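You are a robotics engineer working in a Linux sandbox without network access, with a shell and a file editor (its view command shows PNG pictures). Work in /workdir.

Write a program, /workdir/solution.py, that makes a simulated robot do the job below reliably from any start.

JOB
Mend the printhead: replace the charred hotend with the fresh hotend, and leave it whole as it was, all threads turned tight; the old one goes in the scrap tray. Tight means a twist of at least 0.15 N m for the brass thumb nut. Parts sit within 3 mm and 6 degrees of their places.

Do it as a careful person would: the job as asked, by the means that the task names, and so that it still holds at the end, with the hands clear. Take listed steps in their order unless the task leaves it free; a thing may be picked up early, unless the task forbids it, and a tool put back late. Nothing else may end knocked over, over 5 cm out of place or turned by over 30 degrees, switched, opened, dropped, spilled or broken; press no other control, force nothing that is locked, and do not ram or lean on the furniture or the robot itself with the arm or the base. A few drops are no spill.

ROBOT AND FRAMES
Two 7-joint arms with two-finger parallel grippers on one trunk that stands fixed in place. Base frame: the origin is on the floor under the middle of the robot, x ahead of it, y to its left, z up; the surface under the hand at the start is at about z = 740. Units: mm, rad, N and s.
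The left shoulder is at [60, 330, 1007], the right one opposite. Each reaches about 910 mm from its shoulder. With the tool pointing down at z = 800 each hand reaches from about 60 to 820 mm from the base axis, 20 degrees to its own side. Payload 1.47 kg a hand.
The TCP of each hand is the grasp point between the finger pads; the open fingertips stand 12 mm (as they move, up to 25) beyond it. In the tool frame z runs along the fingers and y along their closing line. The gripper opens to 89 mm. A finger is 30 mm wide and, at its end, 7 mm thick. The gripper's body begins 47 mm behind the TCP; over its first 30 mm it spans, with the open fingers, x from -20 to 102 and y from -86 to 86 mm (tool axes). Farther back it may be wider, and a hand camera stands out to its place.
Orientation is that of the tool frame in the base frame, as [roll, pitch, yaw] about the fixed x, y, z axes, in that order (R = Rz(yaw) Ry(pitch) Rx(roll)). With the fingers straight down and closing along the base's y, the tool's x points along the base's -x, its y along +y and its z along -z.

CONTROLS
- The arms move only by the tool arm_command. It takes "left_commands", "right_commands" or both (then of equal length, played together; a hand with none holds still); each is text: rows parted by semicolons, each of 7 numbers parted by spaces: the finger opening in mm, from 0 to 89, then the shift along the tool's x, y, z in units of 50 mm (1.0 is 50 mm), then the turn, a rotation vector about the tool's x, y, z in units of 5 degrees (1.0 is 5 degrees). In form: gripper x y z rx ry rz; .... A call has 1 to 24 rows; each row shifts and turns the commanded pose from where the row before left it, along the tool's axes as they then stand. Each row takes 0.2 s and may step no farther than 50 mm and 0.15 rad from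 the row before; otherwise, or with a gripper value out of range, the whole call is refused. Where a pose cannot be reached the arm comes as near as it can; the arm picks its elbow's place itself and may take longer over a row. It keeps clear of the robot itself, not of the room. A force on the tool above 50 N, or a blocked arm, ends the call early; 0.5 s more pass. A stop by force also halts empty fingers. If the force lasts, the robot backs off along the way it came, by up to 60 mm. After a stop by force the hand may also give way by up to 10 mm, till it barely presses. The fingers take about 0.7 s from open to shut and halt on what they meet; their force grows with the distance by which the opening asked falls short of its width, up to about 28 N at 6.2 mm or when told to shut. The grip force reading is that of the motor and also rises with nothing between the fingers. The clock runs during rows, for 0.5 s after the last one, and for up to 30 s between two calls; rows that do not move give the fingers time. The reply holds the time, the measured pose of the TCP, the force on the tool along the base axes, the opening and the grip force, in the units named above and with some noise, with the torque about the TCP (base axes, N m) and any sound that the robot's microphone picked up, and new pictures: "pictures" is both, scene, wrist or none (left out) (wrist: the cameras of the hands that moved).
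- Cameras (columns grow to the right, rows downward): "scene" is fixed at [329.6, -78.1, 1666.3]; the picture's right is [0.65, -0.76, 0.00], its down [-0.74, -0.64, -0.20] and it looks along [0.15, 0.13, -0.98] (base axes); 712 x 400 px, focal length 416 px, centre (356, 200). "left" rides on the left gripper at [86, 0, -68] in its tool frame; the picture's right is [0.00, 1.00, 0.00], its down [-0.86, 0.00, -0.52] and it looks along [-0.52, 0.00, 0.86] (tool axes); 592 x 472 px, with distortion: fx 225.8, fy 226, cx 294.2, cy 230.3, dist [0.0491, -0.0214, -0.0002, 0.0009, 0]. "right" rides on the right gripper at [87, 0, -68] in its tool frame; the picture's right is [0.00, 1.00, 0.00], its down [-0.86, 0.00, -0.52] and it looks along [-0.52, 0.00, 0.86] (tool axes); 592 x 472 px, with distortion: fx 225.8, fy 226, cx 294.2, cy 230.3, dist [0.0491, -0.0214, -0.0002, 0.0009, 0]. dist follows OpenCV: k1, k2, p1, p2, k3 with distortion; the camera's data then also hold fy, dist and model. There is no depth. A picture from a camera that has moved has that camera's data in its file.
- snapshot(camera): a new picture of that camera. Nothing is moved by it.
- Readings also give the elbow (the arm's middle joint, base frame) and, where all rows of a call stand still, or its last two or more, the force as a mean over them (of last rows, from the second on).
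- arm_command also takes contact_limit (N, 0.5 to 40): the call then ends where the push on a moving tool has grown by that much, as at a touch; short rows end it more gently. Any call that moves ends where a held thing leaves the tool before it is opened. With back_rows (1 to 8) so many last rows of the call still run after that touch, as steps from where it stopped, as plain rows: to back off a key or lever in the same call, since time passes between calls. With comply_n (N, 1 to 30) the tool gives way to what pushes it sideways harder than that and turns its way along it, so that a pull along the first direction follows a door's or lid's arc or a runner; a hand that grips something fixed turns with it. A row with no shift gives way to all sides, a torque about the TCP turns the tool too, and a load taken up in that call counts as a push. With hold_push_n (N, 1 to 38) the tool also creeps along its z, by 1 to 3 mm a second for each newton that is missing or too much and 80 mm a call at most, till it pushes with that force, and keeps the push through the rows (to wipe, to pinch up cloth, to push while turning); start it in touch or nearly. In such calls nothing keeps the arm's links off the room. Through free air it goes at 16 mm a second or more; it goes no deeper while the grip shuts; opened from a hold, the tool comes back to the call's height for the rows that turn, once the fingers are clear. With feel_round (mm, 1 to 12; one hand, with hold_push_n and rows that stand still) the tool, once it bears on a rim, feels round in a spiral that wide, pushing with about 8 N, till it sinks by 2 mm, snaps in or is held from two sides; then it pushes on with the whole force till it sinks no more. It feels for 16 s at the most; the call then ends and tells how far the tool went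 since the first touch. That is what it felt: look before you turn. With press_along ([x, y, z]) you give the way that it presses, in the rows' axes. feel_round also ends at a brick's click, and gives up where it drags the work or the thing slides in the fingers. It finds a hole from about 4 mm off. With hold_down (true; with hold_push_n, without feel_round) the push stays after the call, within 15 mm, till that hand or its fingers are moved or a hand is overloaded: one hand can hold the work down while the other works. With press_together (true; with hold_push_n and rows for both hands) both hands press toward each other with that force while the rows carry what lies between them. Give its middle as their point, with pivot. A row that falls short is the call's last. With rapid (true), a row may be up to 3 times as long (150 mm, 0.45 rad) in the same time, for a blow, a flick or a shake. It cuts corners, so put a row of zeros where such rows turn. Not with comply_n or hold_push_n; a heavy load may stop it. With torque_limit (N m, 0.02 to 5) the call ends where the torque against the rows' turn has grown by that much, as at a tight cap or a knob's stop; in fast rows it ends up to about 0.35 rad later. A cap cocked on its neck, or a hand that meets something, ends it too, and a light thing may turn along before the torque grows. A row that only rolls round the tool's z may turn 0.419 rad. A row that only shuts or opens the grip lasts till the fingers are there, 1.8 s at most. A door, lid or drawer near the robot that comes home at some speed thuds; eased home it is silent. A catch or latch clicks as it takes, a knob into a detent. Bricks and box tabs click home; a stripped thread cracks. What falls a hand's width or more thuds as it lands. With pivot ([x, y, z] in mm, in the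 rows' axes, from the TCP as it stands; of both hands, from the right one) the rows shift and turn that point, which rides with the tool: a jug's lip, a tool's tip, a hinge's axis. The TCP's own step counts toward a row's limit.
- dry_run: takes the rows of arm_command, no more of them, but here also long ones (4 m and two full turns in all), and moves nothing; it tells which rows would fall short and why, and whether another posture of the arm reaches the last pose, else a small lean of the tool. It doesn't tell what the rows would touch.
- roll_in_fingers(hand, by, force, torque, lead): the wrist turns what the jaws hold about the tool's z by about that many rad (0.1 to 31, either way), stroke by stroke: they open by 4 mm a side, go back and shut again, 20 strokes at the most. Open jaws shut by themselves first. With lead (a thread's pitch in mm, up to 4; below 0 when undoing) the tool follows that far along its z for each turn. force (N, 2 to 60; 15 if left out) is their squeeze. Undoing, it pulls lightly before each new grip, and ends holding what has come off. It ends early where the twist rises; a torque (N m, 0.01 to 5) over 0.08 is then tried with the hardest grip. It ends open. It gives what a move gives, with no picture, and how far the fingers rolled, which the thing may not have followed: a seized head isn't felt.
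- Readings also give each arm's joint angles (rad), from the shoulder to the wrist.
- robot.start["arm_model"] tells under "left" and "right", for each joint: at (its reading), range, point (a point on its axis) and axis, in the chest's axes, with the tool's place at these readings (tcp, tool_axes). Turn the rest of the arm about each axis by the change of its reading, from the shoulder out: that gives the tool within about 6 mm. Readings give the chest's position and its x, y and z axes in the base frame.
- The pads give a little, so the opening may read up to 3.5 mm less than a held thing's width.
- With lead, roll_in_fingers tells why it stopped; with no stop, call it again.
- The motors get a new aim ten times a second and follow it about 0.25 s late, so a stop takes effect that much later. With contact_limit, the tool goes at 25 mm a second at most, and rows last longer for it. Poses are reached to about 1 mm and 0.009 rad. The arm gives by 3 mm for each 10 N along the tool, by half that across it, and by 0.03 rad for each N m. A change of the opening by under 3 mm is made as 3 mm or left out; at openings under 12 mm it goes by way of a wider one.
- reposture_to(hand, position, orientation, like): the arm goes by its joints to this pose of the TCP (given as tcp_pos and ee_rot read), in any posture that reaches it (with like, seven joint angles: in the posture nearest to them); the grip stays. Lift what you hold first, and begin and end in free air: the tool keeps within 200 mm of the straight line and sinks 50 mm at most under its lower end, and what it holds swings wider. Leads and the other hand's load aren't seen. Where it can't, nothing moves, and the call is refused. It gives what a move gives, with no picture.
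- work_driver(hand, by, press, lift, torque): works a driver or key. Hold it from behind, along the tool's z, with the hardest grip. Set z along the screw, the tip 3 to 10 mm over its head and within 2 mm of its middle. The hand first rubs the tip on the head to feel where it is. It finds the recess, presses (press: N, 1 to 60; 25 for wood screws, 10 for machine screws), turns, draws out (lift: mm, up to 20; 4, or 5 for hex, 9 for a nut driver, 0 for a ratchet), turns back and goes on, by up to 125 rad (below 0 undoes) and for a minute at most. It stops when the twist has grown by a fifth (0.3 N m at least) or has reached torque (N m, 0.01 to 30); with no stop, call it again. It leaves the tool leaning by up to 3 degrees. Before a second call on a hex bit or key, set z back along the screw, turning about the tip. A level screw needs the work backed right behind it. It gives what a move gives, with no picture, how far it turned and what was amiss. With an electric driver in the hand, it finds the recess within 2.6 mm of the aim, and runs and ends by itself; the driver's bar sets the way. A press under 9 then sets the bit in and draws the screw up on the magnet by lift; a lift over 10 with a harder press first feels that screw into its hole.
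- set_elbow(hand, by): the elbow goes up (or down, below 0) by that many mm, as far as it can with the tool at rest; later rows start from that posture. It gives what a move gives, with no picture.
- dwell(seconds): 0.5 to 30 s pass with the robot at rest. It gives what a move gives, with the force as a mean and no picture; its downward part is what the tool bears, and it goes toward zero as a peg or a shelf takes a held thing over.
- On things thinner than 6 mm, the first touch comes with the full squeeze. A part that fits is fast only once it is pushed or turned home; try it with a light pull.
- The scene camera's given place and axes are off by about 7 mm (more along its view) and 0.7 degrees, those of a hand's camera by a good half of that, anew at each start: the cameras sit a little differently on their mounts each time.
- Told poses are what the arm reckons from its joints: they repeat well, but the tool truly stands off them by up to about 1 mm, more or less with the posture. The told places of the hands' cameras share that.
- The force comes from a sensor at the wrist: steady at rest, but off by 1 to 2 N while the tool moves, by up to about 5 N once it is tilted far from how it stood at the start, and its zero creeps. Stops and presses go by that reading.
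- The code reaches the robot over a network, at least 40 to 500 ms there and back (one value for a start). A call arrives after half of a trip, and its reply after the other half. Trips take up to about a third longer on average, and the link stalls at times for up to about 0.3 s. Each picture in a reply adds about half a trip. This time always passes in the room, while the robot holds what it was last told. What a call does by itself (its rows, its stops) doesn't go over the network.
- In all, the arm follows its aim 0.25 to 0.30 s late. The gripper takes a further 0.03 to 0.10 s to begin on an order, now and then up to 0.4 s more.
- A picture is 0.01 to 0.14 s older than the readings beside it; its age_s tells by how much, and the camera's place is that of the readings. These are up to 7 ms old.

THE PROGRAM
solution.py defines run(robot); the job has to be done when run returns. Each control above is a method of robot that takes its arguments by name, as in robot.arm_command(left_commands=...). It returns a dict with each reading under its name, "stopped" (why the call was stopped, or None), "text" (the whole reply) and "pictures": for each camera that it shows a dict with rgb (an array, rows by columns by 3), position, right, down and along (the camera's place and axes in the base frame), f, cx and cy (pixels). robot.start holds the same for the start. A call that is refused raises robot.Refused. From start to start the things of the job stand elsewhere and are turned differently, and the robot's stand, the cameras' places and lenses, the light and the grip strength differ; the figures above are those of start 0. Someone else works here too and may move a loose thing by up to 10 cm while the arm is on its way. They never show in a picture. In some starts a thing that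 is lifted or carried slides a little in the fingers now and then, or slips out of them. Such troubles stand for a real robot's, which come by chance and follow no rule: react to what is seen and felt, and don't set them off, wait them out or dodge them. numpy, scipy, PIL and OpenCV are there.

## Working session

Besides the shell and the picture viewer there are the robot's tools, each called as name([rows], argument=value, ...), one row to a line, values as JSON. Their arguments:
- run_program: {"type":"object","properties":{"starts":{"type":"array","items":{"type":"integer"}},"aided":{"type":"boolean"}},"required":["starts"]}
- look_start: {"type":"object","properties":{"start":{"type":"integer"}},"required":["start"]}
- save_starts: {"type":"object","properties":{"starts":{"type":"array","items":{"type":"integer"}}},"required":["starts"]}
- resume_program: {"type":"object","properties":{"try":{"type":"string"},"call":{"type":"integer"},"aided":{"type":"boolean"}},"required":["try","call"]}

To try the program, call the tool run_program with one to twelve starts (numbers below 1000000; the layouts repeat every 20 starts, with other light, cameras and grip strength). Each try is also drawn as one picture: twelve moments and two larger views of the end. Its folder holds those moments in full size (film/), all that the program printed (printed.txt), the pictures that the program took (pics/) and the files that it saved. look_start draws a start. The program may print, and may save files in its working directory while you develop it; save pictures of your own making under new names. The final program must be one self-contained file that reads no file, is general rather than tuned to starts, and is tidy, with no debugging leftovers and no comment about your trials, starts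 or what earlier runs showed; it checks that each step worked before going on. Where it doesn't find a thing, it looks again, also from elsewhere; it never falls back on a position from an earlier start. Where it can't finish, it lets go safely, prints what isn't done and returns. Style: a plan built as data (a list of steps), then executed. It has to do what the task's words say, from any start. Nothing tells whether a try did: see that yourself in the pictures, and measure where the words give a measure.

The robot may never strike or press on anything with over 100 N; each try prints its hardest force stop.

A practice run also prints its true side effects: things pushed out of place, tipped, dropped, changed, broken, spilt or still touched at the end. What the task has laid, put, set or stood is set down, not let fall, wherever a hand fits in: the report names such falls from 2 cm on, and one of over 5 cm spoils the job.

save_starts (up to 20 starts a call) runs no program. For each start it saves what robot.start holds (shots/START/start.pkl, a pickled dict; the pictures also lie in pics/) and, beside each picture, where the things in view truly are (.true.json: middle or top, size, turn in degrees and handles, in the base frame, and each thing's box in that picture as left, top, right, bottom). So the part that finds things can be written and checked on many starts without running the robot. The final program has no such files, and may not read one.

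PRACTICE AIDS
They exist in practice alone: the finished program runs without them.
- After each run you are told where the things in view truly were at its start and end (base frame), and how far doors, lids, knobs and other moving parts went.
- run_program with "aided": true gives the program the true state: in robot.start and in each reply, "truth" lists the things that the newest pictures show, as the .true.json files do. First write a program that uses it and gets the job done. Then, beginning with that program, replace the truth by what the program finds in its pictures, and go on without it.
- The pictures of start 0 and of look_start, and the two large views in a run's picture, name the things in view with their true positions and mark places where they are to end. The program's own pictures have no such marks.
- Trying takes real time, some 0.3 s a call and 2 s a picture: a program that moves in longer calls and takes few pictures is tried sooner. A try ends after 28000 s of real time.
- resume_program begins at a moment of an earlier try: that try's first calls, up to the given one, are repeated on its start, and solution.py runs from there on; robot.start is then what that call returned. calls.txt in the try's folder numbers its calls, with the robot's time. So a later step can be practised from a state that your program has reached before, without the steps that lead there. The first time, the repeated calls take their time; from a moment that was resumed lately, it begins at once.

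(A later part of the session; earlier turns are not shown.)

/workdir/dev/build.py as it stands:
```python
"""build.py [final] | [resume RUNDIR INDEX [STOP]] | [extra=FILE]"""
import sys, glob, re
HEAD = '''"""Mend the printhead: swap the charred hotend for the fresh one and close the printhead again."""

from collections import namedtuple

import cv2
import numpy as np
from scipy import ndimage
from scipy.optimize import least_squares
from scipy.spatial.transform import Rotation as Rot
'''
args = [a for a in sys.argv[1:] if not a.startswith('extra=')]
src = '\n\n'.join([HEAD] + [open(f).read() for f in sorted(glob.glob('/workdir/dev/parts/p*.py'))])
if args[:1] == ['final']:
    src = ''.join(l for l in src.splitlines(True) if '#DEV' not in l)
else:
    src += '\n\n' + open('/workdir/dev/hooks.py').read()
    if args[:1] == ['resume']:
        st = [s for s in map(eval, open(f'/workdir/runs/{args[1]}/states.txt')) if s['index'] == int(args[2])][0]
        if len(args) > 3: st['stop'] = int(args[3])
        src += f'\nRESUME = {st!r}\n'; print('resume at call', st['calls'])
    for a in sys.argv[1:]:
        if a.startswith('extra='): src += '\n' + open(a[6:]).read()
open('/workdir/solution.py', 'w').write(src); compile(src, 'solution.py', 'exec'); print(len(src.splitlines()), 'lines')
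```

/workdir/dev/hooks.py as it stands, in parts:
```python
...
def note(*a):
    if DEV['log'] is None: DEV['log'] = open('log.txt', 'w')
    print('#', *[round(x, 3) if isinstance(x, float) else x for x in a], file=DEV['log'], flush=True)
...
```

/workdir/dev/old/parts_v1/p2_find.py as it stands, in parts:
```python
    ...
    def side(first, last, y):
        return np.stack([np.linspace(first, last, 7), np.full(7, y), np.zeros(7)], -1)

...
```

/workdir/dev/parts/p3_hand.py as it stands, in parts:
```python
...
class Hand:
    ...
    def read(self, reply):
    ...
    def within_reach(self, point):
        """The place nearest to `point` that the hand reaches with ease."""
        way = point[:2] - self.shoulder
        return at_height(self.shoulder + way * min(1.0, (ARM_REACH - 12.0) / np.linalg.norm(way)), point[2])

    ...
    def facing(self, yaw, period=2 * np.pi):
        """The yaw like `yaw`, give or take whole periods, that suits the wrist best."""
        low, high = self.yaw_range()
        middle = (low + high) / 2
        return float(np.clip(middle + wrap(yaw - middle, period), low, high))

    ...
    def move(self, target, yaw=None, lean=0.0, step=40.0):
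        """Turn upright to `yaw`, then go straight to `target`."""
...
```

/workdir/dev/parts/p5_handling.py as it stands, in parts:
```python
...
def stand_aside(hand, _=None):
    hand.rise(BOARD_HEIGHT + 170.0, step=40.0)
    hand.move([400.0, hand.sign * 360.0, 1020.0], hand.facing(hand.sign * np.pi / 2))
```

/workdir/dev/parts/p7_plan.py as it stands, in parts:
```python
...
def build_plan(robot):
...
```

View /workdir/runs/014_start14/film.png

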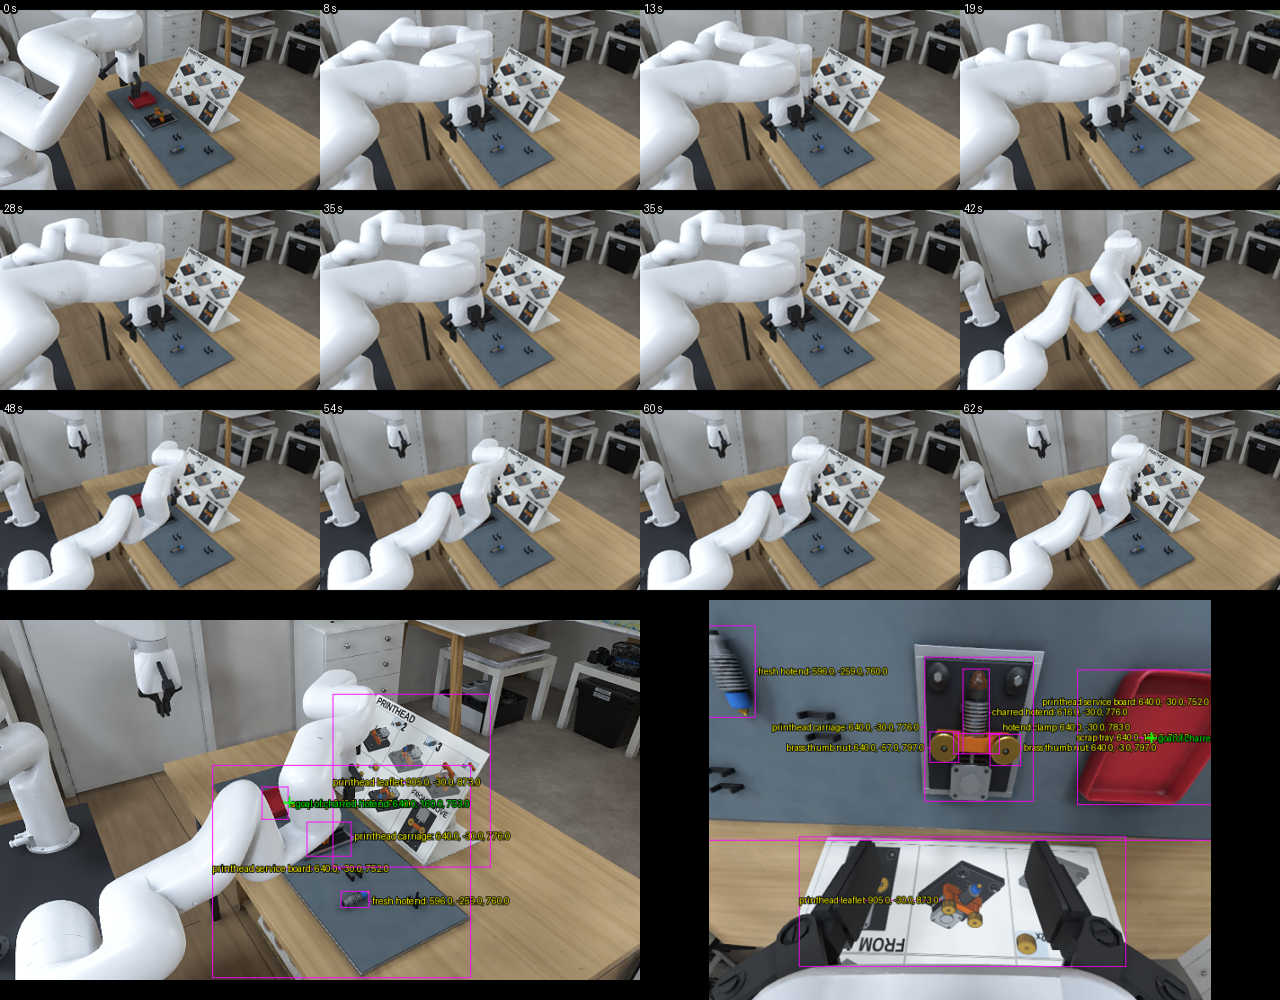

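```bash
cd /workdir/dev; cat > /tmp/x2.py <<'E'
def run(robot):
    plan = build_plan(robot); note('start')
    hands = {s.hand.side: s.hand for s in plan}
    last = {}
    class R:
        Refused = robot.Refused
        def arm_command(s, **kw):
            last['r'] = robot.arm_command(**kw); return last['r']
    def show(h, tag):
        r = last['r']; note(h.side[0], tag, h.position.round(), np.array(r[h.side + '_joint angles']), np.array(r[h.side + '_elbow']).round(), 't', r['t'])
    for h in hands.values(): h.robot = R()
    def tour(h):
        for p in ([640, -h.sign*30, 920], [682, -h.sign*38, 850], [640, -h.sign*30, 820], [440, -h.sign*70, 820], [340, h.sign*155, 790], [440, h.sign*260, 940], [640, -h.sign*30, 850]):
            try: h.move(h.within_reach(np.array([p[0], p[1], max(p[2], 850)], float)), h.facing(h.sign*0.2))
            except Trouble as t: note(t)
            show(h, 'tour')
        try: stand_aside(h)
        except Trouble as t: note(t)
        show(h, 'aside')
    for h in hands.values():
        stand_aside(h); show(h, 'aside')
    for h in hands.values():
        for k in range(2):
            r = last['r']
            like = [0.0, 0.0, 0.0, 2.0, 0.0, 1.2, h.wrist]
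            try:
                last['r'] = robot.reposture_to(hand=h.side, position=[float(v) for v in h.position], orientation=r[h.side + '_ee_rot'], like=like)
                h.read(last['r']); show(h, 'reposture'); note(last['r']['text'][:200].replace('\n', ' | '))
            except robot.Refused as e: note('refused', e)
            tour(h)
E
python3 build.py extra=/tmp/x2.py
```

```text
1649 lines
```

run_program(starts=[14,0,3], aided=true)

```text
start 14: the program ran to its end; ended at 100 s after 42 calls; force stops 0; side effects: none; picture: runs/015_start14/film.png
truly, at the start (base frame, mm): fresh hotend middle [596.0, -259.0, 760.0], turned 90.0 degrees; hotend clamp middle [640.0, -30.0, 783.0], turned -90.0 degrees; brass thumb nut middle [640.0, -3.0, 797.0], turned -90.0 degrees; brass thumb nut middle [640.0, -57.0, 797.0], turned -90.0 degrees; charred hotend middle [616.0, -30.0, 776.0], turned -90.0 degrees; scrap top [640.0, 160.0, 753.0], turned -90.0 degrees; scrap tray middle [640.0, 160.0, 761.0], turned -90.0 degrees; printhead carriage middle [640.0, -30.0, 776.0], turned -90.0 degrees; printhead service board middle [640.0, -30.0, 752.0], turned -90.0 degrees
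truly, at the end (base frame, mm): fresh hotend middle [596.0, -259.0, 760.0], turned 90.0 degrees; hotend clamp middle [640.0, -30.0, 783.0], turned -90.0 degrees; brass thumb nut middle [640.0, -3.0, 797.0], turned -90.0 degrees; brass thumb nut middle [640.0, -57.0, 797.0], turned -90.0 degrees; charred hotend middle [616.0, -30.0, 776.0], turned -90.0 degrees; scrap top [640.0, 160.0, 753.0], turned -90.0 degrees; scrap tray middle [640.0, 160.0, 761.0], turned -90.0 degrees

start 0: the program ran to its end; ended at 102 s after 42 calls; force stops 0; side effects: none; picture: runs/015_start0/film.png
truly, at the start (base frame, mm): fresh hotend middle [492.0, -155.0, 760.0], turned -132.0 degrees; hotend clamp middle [540.0, 20.0, 783.0], turned -90.0 degrees; brass thumb nut middle [540.0, 47.0, 797.0], turned -90.0 degrees; brass thumb nut middle [540.0, -7.0, 797.0], turned -90.0 degrees; charred hotend middle [516.0, 20.0, 776.0], turned -90.0 degrees; scrap top [540.0, 210.0, 753.0], turned -90.0 degrees; scrap tray middle [540.0, 210.0, 761.0], turned -90.0 degrees; printhead carriage middle [540.0, 20.0, 776.0], turned -90.0 degrees; printhead service board middle [540.0, 20.0, 752.0], turned -90.0 degrees; printhead leaflet middle [805.0, 20.0, 873.0], turned -90.0 degrees
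truly, at the end (base frame, mm): fresh hotend middle [492.0, -155.0, 760.0], turned -132.0 degrees; hotend clamp middle [540.0, 20.0, 783.0], turned -90.0 degrees; brass thumb nut middle [540.0, 47.0, 797.0], turned -90.0 degrees; brass thumb nut middle [540.0, -7.0, 797.0], turned -90.0 degrees; charred hotend middle [516.0, 20.0, 776.0], turned -90.0 degrees; scrap top [540.0, 210.0, 753.0], turned -90.0 degrees; scrap tray middle [540.0, 210.0, 761.0], turned -90.0 degrees

start 3: the program ran to its end; ended at 98 s after 42 calls; force stops 0; side effects: none; picture: runs/015_start3/film.png
truly, at the start (base frame, mm): fresh hotend middle [441.0, -250.0, 760.0], turned 134.0 degrees; hotend clamp middle [490.0, -80.0, 783.0], turned -90.0 degrees; brass thumb nut middle [490.0, -53.0, 797.0], turned -90.0 degrees; brass thumb nut middle [490.0, -107.0, 797.0], turned -90.0 degrees; charred hotend middle [466.0, -80.0, 776.0], turned -90.0 degrees; scrap top [490.0, 110.0, 753.0], turned -90.0 degrees; scrap tray middle [490.0, 110.0, 761.0], turned -90.0 degrees; printhead carriage middle [490.0, -80.0, 776.0], turned -90.0 degrees; printhead service board middle [490.0, -80.0, 752.0], turned -90.0 degrees
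truly, at the end (base frame, mm): fresh hotend middle [441.0, -250.0, 760.0], turned 134.0 degrees; hotend clamp middle [490.0, -80.0, 783.0], turned -90.0 degrees; brass thumb nut middle [490.0, -53.0, 797.0], turned -90.0 degrees; brass thumb nut middle [490.0, -107.0, 797.0], turned -90.0 degrees; charred hotend middle [466.0, -80.0, 776.0], turned -90.0 degrees; scrap top [490.0, 110.0, 753.0], turned -90.0 degrees; scrap tray middle [490.0, 110.0, 761.0], turned -90.0 degrees; printhead carriage middle [490.0, -80.0, 776.0], turned -90.0 degrees; printhead service board middle [490.0, -80.0, 752.0], turned -90.0 degrees
```

```bash
cd /workdir/runs; cat 015_start14/log.txt | cut -c1-220; grep -E 'aside|repost|refus|reach' 015_start0/log.txt 015_start3/log.txt | cut -c1-220
```

```text
# start
# r aside [ 400. -360. 1020.] [ 0.89 -0.69 -0.75  2.31 -0.46  1.4  -1.22] [ -11. -474. 1257.] t 3.8
# l aside [ 400.  361. 1020.] [ 0.46 -0.53 -0.45  2.33 -0.22  1.31 -1.45] [ -25.  397. 1284.] t 6.7
# r reposture [ 400. -360. 1020.] [-0.1  -0.47  0.01  2.33  0.01  1.27 -1.67] [ -25. -321. 1292.] t 9.5
# t: 9.5 | left_tcp_pos: [399.6, 360.6, 1020.1] | left_ee_rot: [3.14, 0.0, -1.569] | left_contact_force: [0.0, -0.1, 0.0] | left_ft_torque: [0.01, 0.0, 0.0] | left_opening: 88.8 | left_gripper_force: 0.1 | left_joint
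# r tour [640.  30. 921.] [ 0.51  0.86  0.1   0.91 -0.08  1.37 -2.17] [ 281. -201. 1159.] t 13.2
# r tour [662.  26. 849.] [ 0.47  0.99  0.13  0.89 -0.11  1.27 -2.36] [ 301. -200. 1124.] t 14.5
# r tour [640.  29. 850.] [ 0.48  0.88  0.14  1.08 -0.12  1.19 -2.33] [ 287. -204. 1153.] t 15.4
# r tour [440.  71. 851.] [ 0.6   0.41  0.24  1.86 -0.12  0.89 -2.05] [ 189. -228. 1255.] t 17.5
# r tour [ 339. -155.  849.] [ 0.47 -0.28  0.09  2.71  0.04  0.72 -2.41] [  30. -340. 1303.] t 19.6
# r tour [ 440. -259.  942.] [ 0.32 -0.25 -0.12  2.38 -0.04  1.01 -2.72] [  41. -343. 1304.] t 21.5
# r tour [640.  31. 852.] [ 0.53  0.88  0.05  1.07 -0.04  1.19 -2.37] [ 283. -197. 1153.] t 25.1
# r aside [ 400. -361. 1020.] [ 0.45 -0.53 -0.44  2.33 -0.22  1.3  -1.45] [ -26. -397. 1284.] t 31.1
# r reposture [ 400. -360. 1019.] [-0.1  -0.47  0.01  2.33  0.01  1.27 -1.67] [ -25. -321. 1292.] t 32.6
# t: 32.6 | left_tcp_pos: [399.6, 360.7, 1020.0] | left_ee_rot: [3.14, 0.0, -1.569] | left_contact_force: [0.0, -0.4, 0.0] | left_ft_torque: [0.06, 0.0, 0.0] | left_opening: 88.8 | left_gripper_force: 0.1 | left_join
# r tour [641.  30. 922.] [ 0.51  0.86  0.1   0.91 -0.08  1.38 -2.17] [ 281. -201. 1158.] t 36.3
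# r tour [661.  27. 848.] [ 0.47  1.    0.13  0.87 -0.11  1.28 -2.37] [ 301. -199. 1122.] t 37.6
# r tour [640.  30. 851.] [ 0.48  0.89  0.14  1.07 -0.12  1.19 -2.33] [ 287. -204. 1152.] t 38.7
# r tour [440.  69. 849.] [ 0.6   0.41  0.24  1.87 -0.13  0.88 -2.04] [ 188. -228. 1255.] t 40.6
# r tour [ 341. -155.  850.] [ 0.47 -0.28  0.09  2.7   0.05  0.72 -2.42] [  31. -339. 1303.] t 42.7
# r tour [ 440. -260.  940.] [ 0.32 -0.25 -0.13  2.38 -0.04  1.01 -2.73] [  42. -343. 1304.] t 44.4
# r tour [640.  31. 851.] [ 0.53  0.89  0.05  1.06 -0.04  1.19 -2.37] [ 283. -196. 1152.] t 48.0
# r aside [ 400. -358. 1019.] [ 0.45 -0.52 -0.44  2.33 -0.22  1.3  -1.44] [ -25. -396. 1285.] t 54.6
# l reposture [ 400.  360. 1021.] [-0.1  -0.47  0.01  2.33  0.01  1.28 -1.67] [ -25.  321. 1292.] t 56.2
# t: 56.2 | left_tcp_pos: [399.5, 360.4, 1020.6] | left_ee_rot: [3.14, 0.0, -1.569] | left_contact_force: [0.1, 0.1, 0.0] | left_ft_torque: [-0.01, 0.02, 0.0] | left_opening: 88.8 | left_gripper_force: 0.0 | left_joi
# l tour [641. -30. 920.] [ 0.5   0.86  0.1   0.91 -0.08  1.37 -2.17] [ 282.  201. 1158.] t 59.9
# l tour [662. -26. 850.] [ 0.47  0.99  0.13  0.88 -0.12  1.27 -2.37] [ 301.  199. 1124.] t 61.0
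# l tour [640. -29. 849.] [ 0.48  0.89  0.14  1.07 -0.12  1.19 -2.33] [ 288.  204. 1152.] t 62.0
# l tour [439. -69. 851.] [ 0.6   0.41  0.24  1.87 -0.12  0.88 -2.05] [ 188.  228. 1256.] t 63.9
# l tour [340. 155. 850.] [ 0.47 -0.28  0.09  2.7   0.04  0.72 -2.41] [  31.  340. 1303.] t 66.0
# l tour [441. 260. 940.] [ 0.32 -0.24 -0.13  2.37 -0.04  1.01 -2.73] [  44.  343. 1304.] t 67.8
# l tour [640. -30. 850.] [ 0.53  0.89  0.04  1.05 -0.03  1.2  -2.38] [ 284.  196. 1150.] t 70.5
# l aside [ 399.  359. 1020.] [ 0.46 -0.53 -0.44  2.33 -0.23  1.3  -1.44] [ -26.  397. 1284.] t 76.4
# l reposture [ 400.  359. 1020.] [-0.1  -0.47  0.02  2.33  0.01  1.27 -1.66] [ -25.  320. 1292.] t 78.0
# t: 78.0 | left_tcp_pos: [399.8, 358.8, 1019.7] | left_ee_rot: [-3.14, 0.002, -1.569] | left_contact_force: [-0.1, 0.1, -0.1] | left_ft_torque: [-0.02, 0.0, 0.0] | left_opening: 88.8 | left_gripper_force: 0.1 | left
# l tour [640. -29. 921.] [ 0.5   0.85  0.1   0.92 -0.09  1.38 -2.17] [ 281.  202. 1160.] t 82.5
# l tour [662. -26. 850.] [ 0.47  1.    0.14  0.87 -0.12  1.28 -2.37] [ 302.  200. 1122.] t 83.6
# l tour [640. -31. 849.] [ 0.47  0.89  0.14  1.08 -0.12  1.18 -2.33] [ 288.  205. 1153.] t 85.3
# l tour [441. -69. 850.] [ 0.63  0.41  0.21  1.87 -0.11  0.88 -2.05] [ 186.  226. 1256.] t 87.3
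# l tour [341. 156. 851.] [ 0.44 -0.28  0.12  2.69  0.05  0.74 -2.43] [  30.  337. 1303.] t 89.7
# l tour [440. 260. 940.] [ 0.29 -0.25 -0.1   2.38 -0.03  1.   -2.73] [  40.  342. 1304.] t 91.4
# l tour [639. -31. 849.] [ 0.54  0.89  0.03  1.06 -0.02  1.19 -2.37] [ 283.  195. 1151.] t 94.3
# l aside [ 400.  359. 1020.] [ 0.45 -0.53 -0.44  2.33 -0.23  1.3  -1.44] [ -26.  396. 1284.] t 100.2
015_start0/log.txt:# r aside [ 401. -359. 1021.] [-2.08  0.8   2.3   2.29 -0.57  1.47 -1.1 ] [   4. -511. 1237.] t 3.7
015_start0/log.txt:# l aside [ 400.  360. 1020.] [ 0.93 -0.72 -0.77  2.31 -0.48  1.41 -1.19] [  -9.  483. 1253.] t 6.7
015_start0/log.txt:# r reposture [ 401. -359. 1020.] [ 0.12 -0.47 -0.17  2.33 -0.08  1.28 -1.58] [ -24. -349. 1292.] t 10.6
015_start0/log.txt:# r aside [ 399. -359. 1020.] [ 0.73 -0.61 -0.64  2.32 -0.36  1.35 -1.31] [ -19. -443. 1271.] t 32.4
015_start0/log.txt:# r reposture [ 399. -358. 1020.] [-0.09 -0.47  0.01  2.33  0.01  1.28 -1.66] [ -25. -322. 1292.] t 34.9
015_start0/log.txt:# r aside [ 401. -362. 1020.] [ 0.46 -0.52 -0.45  2.32 -0.23  1.3  -1.46] [ -24. -397. 1285.] t 56.4
015_start0/log.txt:# l reposture [ 400.  360. 1020.] [-0.02 -0.47 -0.06  2.33 -0.03  1.27 -1.63] [ -26.  331. 1292.] t 59.2
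015_start0/log.txt:# l aside [ 402.  360. 1019.] [ 0.56 -0.55 -0.53  2.33 -0.27  1.31 -1.4 ] [ -23.  414. 1280.] t 80.0
015_start0/log.txt:# l reposture [ 402.  360. 1019.] [-0.1  -0.46  0.01  2.33  0.01  1.27 -1.67] [ -23.  321. 1293.] t 81.7
015_start0/log.txt:# l aside [ 399.  360. 1019.] [ 0.45 -0.53 -0.44  2.33 -0.22  1.31 -1.44] [ -26.  396. 1284.] t 101.5
015_start3/log.txt:# r aside [ 399. -360. 1020.] [ 0.81 -0.65 -0.7   2.31 -0.41  1.37 -1.27] [ -15. -459. 1265.] t 2.7
015_start3/log.txt:# l aside [ 400.  360. 1020.] [ 0.61 -0.57 -0.56  2.32 -0.3   1.33 -1.38] [ -22.  421. 1278.] t 5.5
015_start3/log.txt:# r reposture [ 400. -360. 1019.] [-0.1  -0.47  0.01  2.33  0.01  1.27 -1.67] [ -25. -320. 1292.] t 7.4
015_start3/log.txt:# r aside [ 401. -359. 1019.] [ 0.45 -0.52 -0.43  2.33 -0.22  1.3  -1.45] [ -24. -395. 1285.] t 29.4
015_start3/log.txt:# r reposture [ 400. -359. 1019.] [-0.1  -0.46  0.01  2.33  0.01  1.28 -1.67] [ -23. -321. 1293.] t 31.6
015_start3/log.txt:# r aside [ 401. -361. 1020.] [ 0.45 -0.52 -0.44  2.33 -0.23  1.3  -1.45] [ -25. -396. 1284.] t 53.1
015_start3/log.txt:# l reposture [ 400.  360. 1019.] [-0.1  -0.47  0.01  2.34  0.    1.27 -1.67] [ -25.  321. 1292.] t 54.8
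015_start3/log.txt:# l aside [ 399.  360. 1020.] [ 0.44 -0.53 -0.43  2.33 -0.22  1.3  -1.45] [ -27.  395. 1284.] t 77.2
015_start3/log.txt:# l reposture [ 399.  360. 1019.] [-0.11 -0.47  0.01  2.34  0.01  1.27 -1.67] [ -26.  320. 1292.] t 78.6
015_start3/log.txt:# l aside [ 398.  359. 1019.] [ 0.45 -0.54 -0.44  2.34 -0.23  1.3  -1.44] [ -28.  397. 1283.] t 97.7
```

```bash
cd /workdir/runs; for s in 6 7 11 18 19 1; do echo == $s; grep -E '^# (TROUBLE|LOCATED|grip|insert|held|twist|resists|top)' 014_start$s/log.txt | cut -c3-130 | grep -v '^grip \[-\?0\. *-\?0\. *-\?0\.\]' ; done
```

```text
== 6
top left thumb nut True 0.96
top right thumb nut True -0.2
grip [2. 0. 0.] -180.0 [25.   5.6  0.   1.   0. ] cost -3.0 clear 3.393
grip [2. 0. 0.] 180.0 [25.   5.6  0.   1.   0. ] cost -2.999 clear 3.393
grip [-28.  -0.   0.] -180.0 [16.   6.6  0.   1.   0. ] cost -2.999 clear 9.4
TROUBLE the charred hotend slipped out of the fingers
LOCATED char [-25.68   0.03  27.92] az 1 tilt 9 rating 2.056 ('err', [0.1, 1.0, 0.9], -92.0, 20)
grip [-28.  -0.  -0.] 180.0 [16.   6.6  0.   1.   0. ] cost -2.644 clear 5.919
LOCATED char [  6.53 190.47  15.61] az 0 tilt 1 rating 1.952 ('err', [0.2, 0.8, 1.6], -90.0, 18)
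grip [-28.  -0.  -0.] 180.0 [16.   6.6  0.   1.   0. ] cost 11.49 clear 8.461
LOCATED fresh [ -72.85 -183.27   11.34] az -82 tilt 1 rating 2.231 ('err', [0.4, -0.5, 1.1], -171.0, 0)
grip [-28.   0.   0.] 98.0 [16.   6.6  0.   1.   0. ] cost -2.47 clear 4.4
held fresh hotend [-0.5  -0.04  0.  ] 0.397
insert fresh hotend (0.0, 0.0) True [-0.5  -0.25  0.01]
top fresh hotend True 0.3
LOCATED clamp [-97.73  84.77   7.96] az 85 tilt 1 rating 2.664 ('err', [0.0, 0.9, 1.9], -96.0, 0)
held clamp [ 0.57 -0.04  0.  ] 7.327
insert clamp (0.0, 0.0) True [-0.1  -0.27 -0.1 ]
top clamp True -0.4
LOCATED nut [ 1.16 83.61  6.56] az -146 tilt 3 rating 2.29 ('err', [-0.2, 0.7, 0.5], -14.0, 0)
grip [2. 0. 0.] -1.0 [25.   5.6  0.   1.   0. ] cost -2.949 clear 3.4
held left thumb nut [0.06 0.03 0.  ] 0.0
insert left thumb nut (0.0, 0.0) True [-0.08 -0.21 -1.4 ]
resists with backed -0.019
twist 0.26 14
top left thumb nut True -0.3
LOCATED nut [  0.63 -85.67   7.33] az 24 tilt 8 rating 2.265 ('err', [-0.9, -0.1, 1.1], -51.0, 0)
grip [2. 0. 0.] 15.0 [25.   5.6  0.   1.   0. ] cost -2.928 clear 3.4
TROUBLE the fingers do not get round the right thumb nut
LOCATED nut [  1.14 -85.16   6.11] az -145 tilt 2 rating 2.281 ('err', [-0.2, 0.3, -0.1], -51.0, 0)
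grip [2. 0. 0.] 60.0 [25.   5.6  0.   1.   0. ] cost -2.915 clear 3.4
held right thumb nut [-0.23 -0.18  0.  ] 0.0
insert right thumb nut (0.0, 0.0) True [ 0.15  0.2  -1.4 ]
resists with backed 0.011
twist 0.25 14
top right thumb nut True 0.1
== 7
top left thumb nut True 0.76
top right thumb nut True -0.9
grip [2. 0. 0.] -180.0 [25.   5.6  0.   1.   0. ] cost -2.998 clear 3.393
grip [2. 0. 0.] -180.0 [25.   5.6  0.   1.   0. ] cost -2.999 clear 3.393
grip [-28.   0.   0.] -180.0 [16.   6.6  0.   1.   0. ] cost -3.0 clear 9.4
LOCATED char [  2.96 189.89  14.87] az 1 tilt 1 rating 1.934 ('err', [0.4, -1.1, 0.6], -89.0, 0)
grip [-28.   0.   0.] -179.0 [16.   6.6  0.   1.   0. ] cost 11.531 clear 7.651
LOCATED fresh [  20.74 -192.83   11.73] az -144 tilt 2 rating 2.131 ('err', [-0.7, -0.8, 0.6], 126.0, 0)
grip [16. -0.  0.] -144.0 [22.   7.   2.3  0.   0. ] cost -0.245 clear 4.0
TROUBLE the fingers did not get the fresh hotend
LOCATED fresh [  61.8  -265.53   12.22] az -139 tilt 2 rating 2.178 ('err', [-1.6, -0.9, 1.1], -47.0, 100)
grip [-20.   0.   0.] -138.0 [22.   7.   2.8  0.   0. ] cost 0.766 clear 4.0
LOCATED fresh [ -70.17 -132.5    12.  ] az 1 tilt 2 rating 2.03 ('err', [-0.2, -0.5, 0.9], 91.0, 107)
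grip [-28.   0.   0.] -179.0 [16.   6.6  0.   1.   0. ] cost -2.725 clear 4.4
held fresh hotend [0.81 0.29 0.  ] 0.195
insert fresh hotend (0.0, 0.0) True [-0.35 -0.22  3.64]
held fresh hotend [0.69 0.37 0.  ] -0.009
insert fresh hotend (0.7, 0.0) True [-0.86 -0.22  4.4 ]
held fresh hotend [0.81 0.33 0.  ] -0.407
insert fresh hotend (-0.7, 0.0) True [ 0.53 -0.74 -0.5 ]
top fresh hotend True -0.1
LOCATED clamp [-98.11  84.06   7.26] az -90 tilt 2 rating 2.676 ('err', [-0.4, -0.7, 1.0], -89.0, 0)
held clamp [-0.89 -0.07  0.  ] 0.386
insert clamp (0.0, 0.0) True [-0.41 -0.43  0.3 ]
top clamp True 0.0
LOCATED nut [-0.52 83.21  7.39] az 10 tilt 8 rating 2.187 ('err', [-0.9, -0.7, 1.2], -35.0, 0)
grip [2. 0. 0.] -180.0 [25.   5.6  0.   1.   0. ] cost -2.503 clear 3.4
held left thumb nut [-0.79 -0.18  0.  ] 0.0
insert left thumb nut (0.0, 0.0) True [ 0.52 -0.05 -1.  ]
resists with backed 0.001
twist 0.24 14
top left thumb nut True 0.0
LOCATED nut [  0.53 -83.81   7.26] az -142 tilt 2 rating 2.213 ('err', [0.0, -0.9, 0.1], -98.0, 0)
grip [2. 0. 0.] 1.0 [25.   5.6  0.   1.   0. ] cost -2.993 clear 3.4
held right thumb nut [1.08 0.15 0.  ] 0.0
insert right thumb nut (0.0, 0.0) True [ 0.08  0.02 -1.7 ]
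resists with backed -0.002
twist 0.23 14
top right thumb nut True -0.1
== 11
top left thumb nut True 0.46
top right thumb nut True 1.1
grip [2. 0. 0.] -180.0 [25.   5.6  0.   1.   0. ] cost -2.998 clear 3.393
grip [2. 0. 0.] 180.0 [25.   5.6  0.   1.   0. ] cost -2.999 clear 3.393
grip [-28.  -0.   0.] -180.0 [16.   6.6  0.   1.   0. ] cost -2.999 clear 9.4
TROUBLE the charred hotend slipped out of the fingers
LOCATED char [-20.86  -2.73  18.7 ] az 147 tilt 23 rating 1.277 ('err', [3.0, -2.8, -7.8], -90.0, 0)
grip [ 3. -0. -0.] 147.0 [22.  7.  2.  0.  0.] cost 12.467 clear -16.461
TROUBLE the fingers do not get round the charred hotend
LOCATED char [-23.53  -0.75  21.84] az 0 tilt 13 rating 1.237 ('err', [1.4, 0.2, -4.7], -90.0, 11)
grip [-29.   0.   0.] 0.0 [16.   2.   4.5  0.   0. ] cost 1.55 clear 2.533
LOCATED char [  2.08 192.83  14.97] az -179 tilt 2 rating 1.968 ('err', [-0.5, -0.2, 0.4], 91.0, 0)
grip [ 3. -0. -0.] -179.0 [22.  7.  2.  0.  0.] cost 13.536 clear 8.085
LOCATED fresh [ -89.77 -121.7    10.86] az 170 tilt 1 rating 1.759 ('err', [0.2, -0.7, 1.4], 80.0, 0)
grip [-28.   0.   0.] -10.0 [16.   6.6  0.   1.   0. ] cost -2.172 clear 4.4
held fresh hotend [-1.62 -0.12  0.  ] 0.391
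insert fresh hotend (0.0, 0.0) True [ 0.12 -0.35  7.64]
held fresh hotend [-0.94 -0.04  0.  ] 0.709
insert fresh hotend (0.7, 0.0) True [-0.53  0.13  7.3 ]
held fresh hotend [-1.12  0.    0.  ] -0.491
insert fresh hotend (-0.7, 0.0) True [1.54 0.   6.25]
held fresh hotend [-0.75 -0.    0.  ] 0.105
insert fresh hotend (0.0, 0.0) True [-0.23 -0.13  0.36]
top fresh hotend True 0.4
LOCATED clamp [-97.87  83.98   8.01] az -90 tilt 1 rating 2.655 ('err', [-0.6, 0.5, 1.5], -91.0, 0)
TROUBLE the fingers did not get the clamp
LOCATED clamp [-124.01  149.76    8.07] az -90 tilt 3 rating 2.435 ('err', [-0.9, 0.2, 1.5], -91.0, 0)
held clamp [ 1.72 -0.12  0.  ] 6.71
insert clamp (0.0, 0.0) True [-0.14  0.39  0.9 ]
top clamp True 0.0
LOCATED nut [ 0.06 83.71  6.9 ] az -145 tilt 3 rating 2.077 ('err', [0.3, 0.5, 0.4], -8.0, 0)
grip [2. 0. 0.] -0.0 [25.   5.6  0.   1.   0. ] cost -2.976 clear 3.4
held left thumb nut [0.06 0.01 0.  ] 0.0
insert left thumb nut (0.0, 0.0) True [-0.15 -0.48 -1.3 ]
resists with backed -0.006
twist 0.27 14
top left thumb nut True 0.0
LOCATED nut [  0.49 -83.41   5.58] az 42 tilt 6 rating 2.088 ('err', [-0.5, -0.9, 0.1], -104.0, 0)
grip [2. 0. 0.] -0.0 [25.   5.6  0.   1.   0. ] cost -2.904 clear 3.4
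held right thumb nut [-0.04 -0.24  0.  ] 0.0
TROUBLE the right thumb nut slipped out of the fingers
LOCATED nut [ -0.25 -26.7   51.02] az 69 tilt 2 rating 2.152 ('err', [-0.8, -0.4, -0.4], 76.0, 0)
grip [2. 0. 0.] 61.0 [25.   5.6  0.   1.   0. ] cost -2.985 clear 6.414
resists with backed -2.982
twist 0.24 14
top right thumb nut True -1.1
== 18
top left thumb nut True 0.46
top right thumb nut True 0.3
grip [2. 0. 0.] 179.0 [25.   5.6  0.   1.   0. ] cost -2.998 clear 3.393
grip [2. 0. 0.] -180.0 [25.   5.6  0.   1.   0. ] cost -2.999 clear 3.393
grip [-28.   0.   0.] -180.0 [16.   6.6  0.   1.   0. ] cost -3.0 clear 9.4
LOCATED char [  1.77 189.81  15.4 ] az -1 tilt 3 rating 1.035 ('err', [0.6, 0.9, 0.9], -90.0, 0)
grip [-28.   0.   0.] 180.0 [16.   6.6  0.   1.   0. ] cost 11.476 clear 7.55
LOCATED fresh [ -15.72 -240.89   11.51] az 5 tilt 2 rating 1.885 ('err', [0.6, 0.9, 1.3], -86.0, 0)
grip [-28.   0.   0.] -176.0 [16.   6.6  0.   1.   0. ] cost -2.582 clear 4.4
held fresh hotend [0.69 0.25 0.  ] 0.575
insert fresh hotend (0.0, 0.0) True [-0.46 -0.21 -0.06]
top fresh hotend True -0.2
LOCATED clamp [-96.78  84.89   7.94] az -90 tilt 0 rating 2.483 ('err', [-0.1, 0.3, 1.4], -89.0, 0)
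TROUBLE the fingers did not get the clamp
LOCATED clamp [-115.51    2.31    7.72] az -93 tilt 0 rating 2.312 ('err', [-0.4, 0.9, 1.2], -93.0, 0)
grip [-0.  9.  0.] -3.0 [69.   2.3  2.7  0.   0. ] cost 1.849 clear 4.7
LOCATED clamp [-98.64  92.88   7.71] az -91 tilt 0 rating 2.496 ('err', [-0.3, 0.4, 1.2], 90.0, 0)
held clamp [-0.08 -0.12  0.  ] 0.405
insert clamp (0.0, 0.0) True [-0.19  0.02 25.1 ]
held clamp [ 0.15 -0.15  0.  ] 0.007
insert clamp (0.7, 0.0) True [-0.5  -0.16 25.4 ]
held clamp [ 0.09 -0.2   0.  ] -0.179
insert clamp (-0.7, 0.0) True [-0.07 -0.27 -0.3 ]
top clamp True 0.1
LOCATED nut [ 2.31 83.85  7.02] az 156 tilt 5 rating 2.029 ('err', [0.6, 1.0, 0.5], -33.0, 0)
grip [2. 0. 0.] 0.0 [25.   5.6  0.   1.   0. ] cost -2.906 clear 3.4
held left thumb nut [ 0.21 -0.3   0.  ] 0.0
insert left thumb nut (0.0, 0.0) True [0.22 0.38 5.1 ]
held left thumb nut [ 0.03 -0.19  0.  ] 0.0
insert left thumb nut (0.7, 0.0) True [-0.43  0.2   5.3 ]
held left thumb nut [-0.13 -0.16  0.  ] 0.0
insert left thumb nut (-0.7, 0.0) True [ 0.51  0.18 -1.5 ]
resists with backed -0.007
twist 0.25 14
top left thumb nut True -0.1
LOCATED nut [  1.69 -84.97   6.88] az -128 tilt 3 rating 2.125 ('err', [-0.1, 0.3, 0.6], -51.0, 0)
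grip [2. 0. 0.] -1.0 [25.   5.6  0.   1.   0. ] cost -2.994 clear 3.4
held right thumb nut [-0.62  0.17  0.  ] 0.0
insert right thumb nut (0.0, 0.0) True [ 0.5 -0.1 -1.3]
resists with backed -0.001
twist 0.22 14
top right thumb nut True 0.0
== 19
top left thumb nut True 0.96
top right thumb nut True 0.3
grip [2. 0. 0.] -179.0 [25.   5.6  0.   1.   0. ] cost -2.998 clear 3.393
grip [2. 0. 0.] -180.0 [25.   5.6  0.   1.   0. ] cost -2.998 clear 3.393
grip [-28.  -0.   0.] -180.0 [16.   6.6  0.   1.   0. ] cost -2.999 clear 9.4
TROUBLE the charred hotend slipped out of the fingers
LOCATED char [-48.97   2.58  23.51] az -1 tilt 4 rating 1.996 ('err', [0.3, 0.4, 1.5], -92.0, 18)
grip [-28.  -0.   0.] 179.0 [16.   6.6  0.   1.   0. ] cost -2.662 clear 3.892
LOCATED char [  2.64 189.33  14.99] az -2 tilt 2 rating 1.738 ('err', [0.8, -0.2, 1.0], -91.0, 18)
grip [-28.  -0.   0.] 179.0 [16.   6.6  0.   1.   0. ] cost 11.507 clear 7.298
LOCATED fresh [ -39.08 -206.03   10.73] az -175 tilt 2 rating 2.002 ('err', [0.3, -0.7, 1.0], 95.0, 0)
grip [-28.   0.   0.] 5.0 [16.   6.6  0.   1.   0. ] cost -2.051 clear 4.4
held fresh hotend [-0.94  0.12  0.  ] 0.755
insert fresh hotend (0.0, 0.0) True [ 0.55 -0.44  4.2 ]
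held fresh hotend [-0.62 -0.04  0.  ] -0.207
insert fresh hotend (0.7, 0.0) True [-0.79 -0.41  4.36]
held fresh hotend [-0.81  0.17  0.  ] 0.707
insert fresh hotend (-0.7, 0.0) True [ 0.97 -0.46  4.28]
held fresh hotend [-0.69  0.04  0.  ] -0.016
insert fresh hotend (0.0, 0.0) True [-0.26 -0.66 -0.06]
top fresh hotend True -0.3
LOCATED clamp [-97.91  83.98   7.62] az -91 tilt 2 rating 2.597 ('err', [-0.0, 0.2, 1.6], -90.0, 0)
held clamp [-0.45 -0.28  0.  ] 0.586
insert clamp (0.0, 0.0) True [0.4  0.71 0.1 ]
top clamp True 0.3
LOCATED nut [ 0.98 83.17  5.85] az -111 tilt 1 rating 2.165 ('err', [-0.5, -0.3, -0.2], -9.0, 0)
grip [2. 0. 0.] 0.0 [25.   5.6  0.   1.   0. ] cost -2.964 clear 3.4
held left thumb nut [ 0.35 -0.14  0.  ] 0.0
insert left thumb nut (0.0, 0.0) True [ 0.59  0.12 -1.  ]
resists with backed 0.01
twist 0.25 14
top left thumb nut True 0.1
LOCATED nut [  0.46 -84.12   6.21] az 168 tilt 4 rating 2.17 ('err', [0.9, -0.9, 0.5], -97.0, 0)
grip [2. 0. 0.] 1.0 [25.   5.6  0.   1.   0. ] cost -2.989 clear 3.4
held right thumb nut [-1.12 -0.08  0.  ] 0.0
insert right thumb nut (0.0, 0.0) True [ 0.2   0.24 -1.1 ]
resists with backed 3.004
twist 0.01 14
resists with backed 0.192
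twist 0.29 14
top right thumb nut True -0.1
== 1
top left thumb nut True 0.86
top right thumb nut True 0.1
grip [2. 0. 0.] -180.0 [25.   5.6  0.   1.   0. ] cost -3.0 clear 3.393
TROUBLE the right thumb nut slipped out of the fingers
LOCATED nut [ -2.9  -81.71   6.93] az -17 tilt 6 rating 2.171 ('err', [0.0, 0.7, 0.9], -57.0, 0)
grip [2. 0. 0.] 75.0 [25.   5.6  0.   1.   0. ] cost -2.959 clear 3.4
grip [2. 0. 0.] -180.0 [25.   5.6  0.   1.   0. ] cost -3.0 clear 3.393
grip [-28.  -0.   0.] -180.0 [16.   6.6  0.   1.   0. ] cost -2.999 clear 9.4
LOCATED char [  3.54 190.13  15.29] az 0 tilt 3 rating 1.131 ('err', [0.2, -0.0, 1.1], -90.0, 0)
grip [-28.  -0.   0.] -180.0 [16.   6.6  0.   1.   0. ] cost 11.524 clear 7.406
LOCATED fresh [ -46.88 -137.26   11.04] az 75 tilt 2 rating 2.108 ('err', [-0.1, 0.5, 1.0], -15.0, 0)
grip [-28.  -0.   0.] -105.0 [16.   6.6  0.   1.   0. ] cost -2.356 clear 4.4
held fresh hotend [-0.62 -0.17  0.  ] 0.422
insert fresh hotend (0.0, 0.0) True [-0.53  0.03  7.02]
held fresh hotend [-0.13 -0.25  0.  ] 0.065
insert fresh hotend (0.7, 0.0) True [-0.88  0.36  1.33]
top fresh hotend True 0.5
LOCATED clamp [-98.16  85.03   7.75] az -91 tilt 2 rating 2.47 ('err', [-0.4, 0.7, 1.6], -91.0, 0)
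held clamp [ 0.06 -0.06  0.  ] 0.334
insert clamp (0.0, 0.0) True [-0.11  0.57 25.4 ]
held clamp [0.04 0.02 0.  ] 0.019
insert clamp (0.7, 0.0) True [-0.95  0.14 25.9 ]
held clamp [ 0.04 -0.15  0.  ] 0.009
insert clamp (-0.7, 0.0) True [0.76 0.33 1.8 ]
top clamp True -0.1
LOCATED nut [ 1.   83.51  7.27] az -175 tilt 4 rating 2.002 ('err', [-0.2, 0.2, 1.1], -6.0, 0)
grip [2. 0. 0.] 0.0 [25.   5.6  0.   1.   0. ] cost -2.951 clear 3.4
held left thumb nut [ 0.64 -0.06  0.  ] 0.0
insert left thumb nut (0.0, 0.0) True [ 0.01 -0.06 -1.4 ]
resists with backed -0.0
twist 0.24 14
top left thumb nut True 0.1
LOCATED nut [ -2.04 -81.88   5.96] az -128 tilt 0 rating 2.122 ('err', [0.6, 0.6, -0.1], -57.0, 0)
grip [2. 0. 0.] -75.0 [25.   5.6  0.   1.   0. ] cost -2.746 clear 3.4
held right thumb nut [-0.44 -0.23  0.  ] 0.0
insert right thumb nut (0.0, 0.0) True [-0.03  0.11 -0.9 ]
resists with backed -0.002
twist 0.21 14
top right thumb nut True 0.5
```

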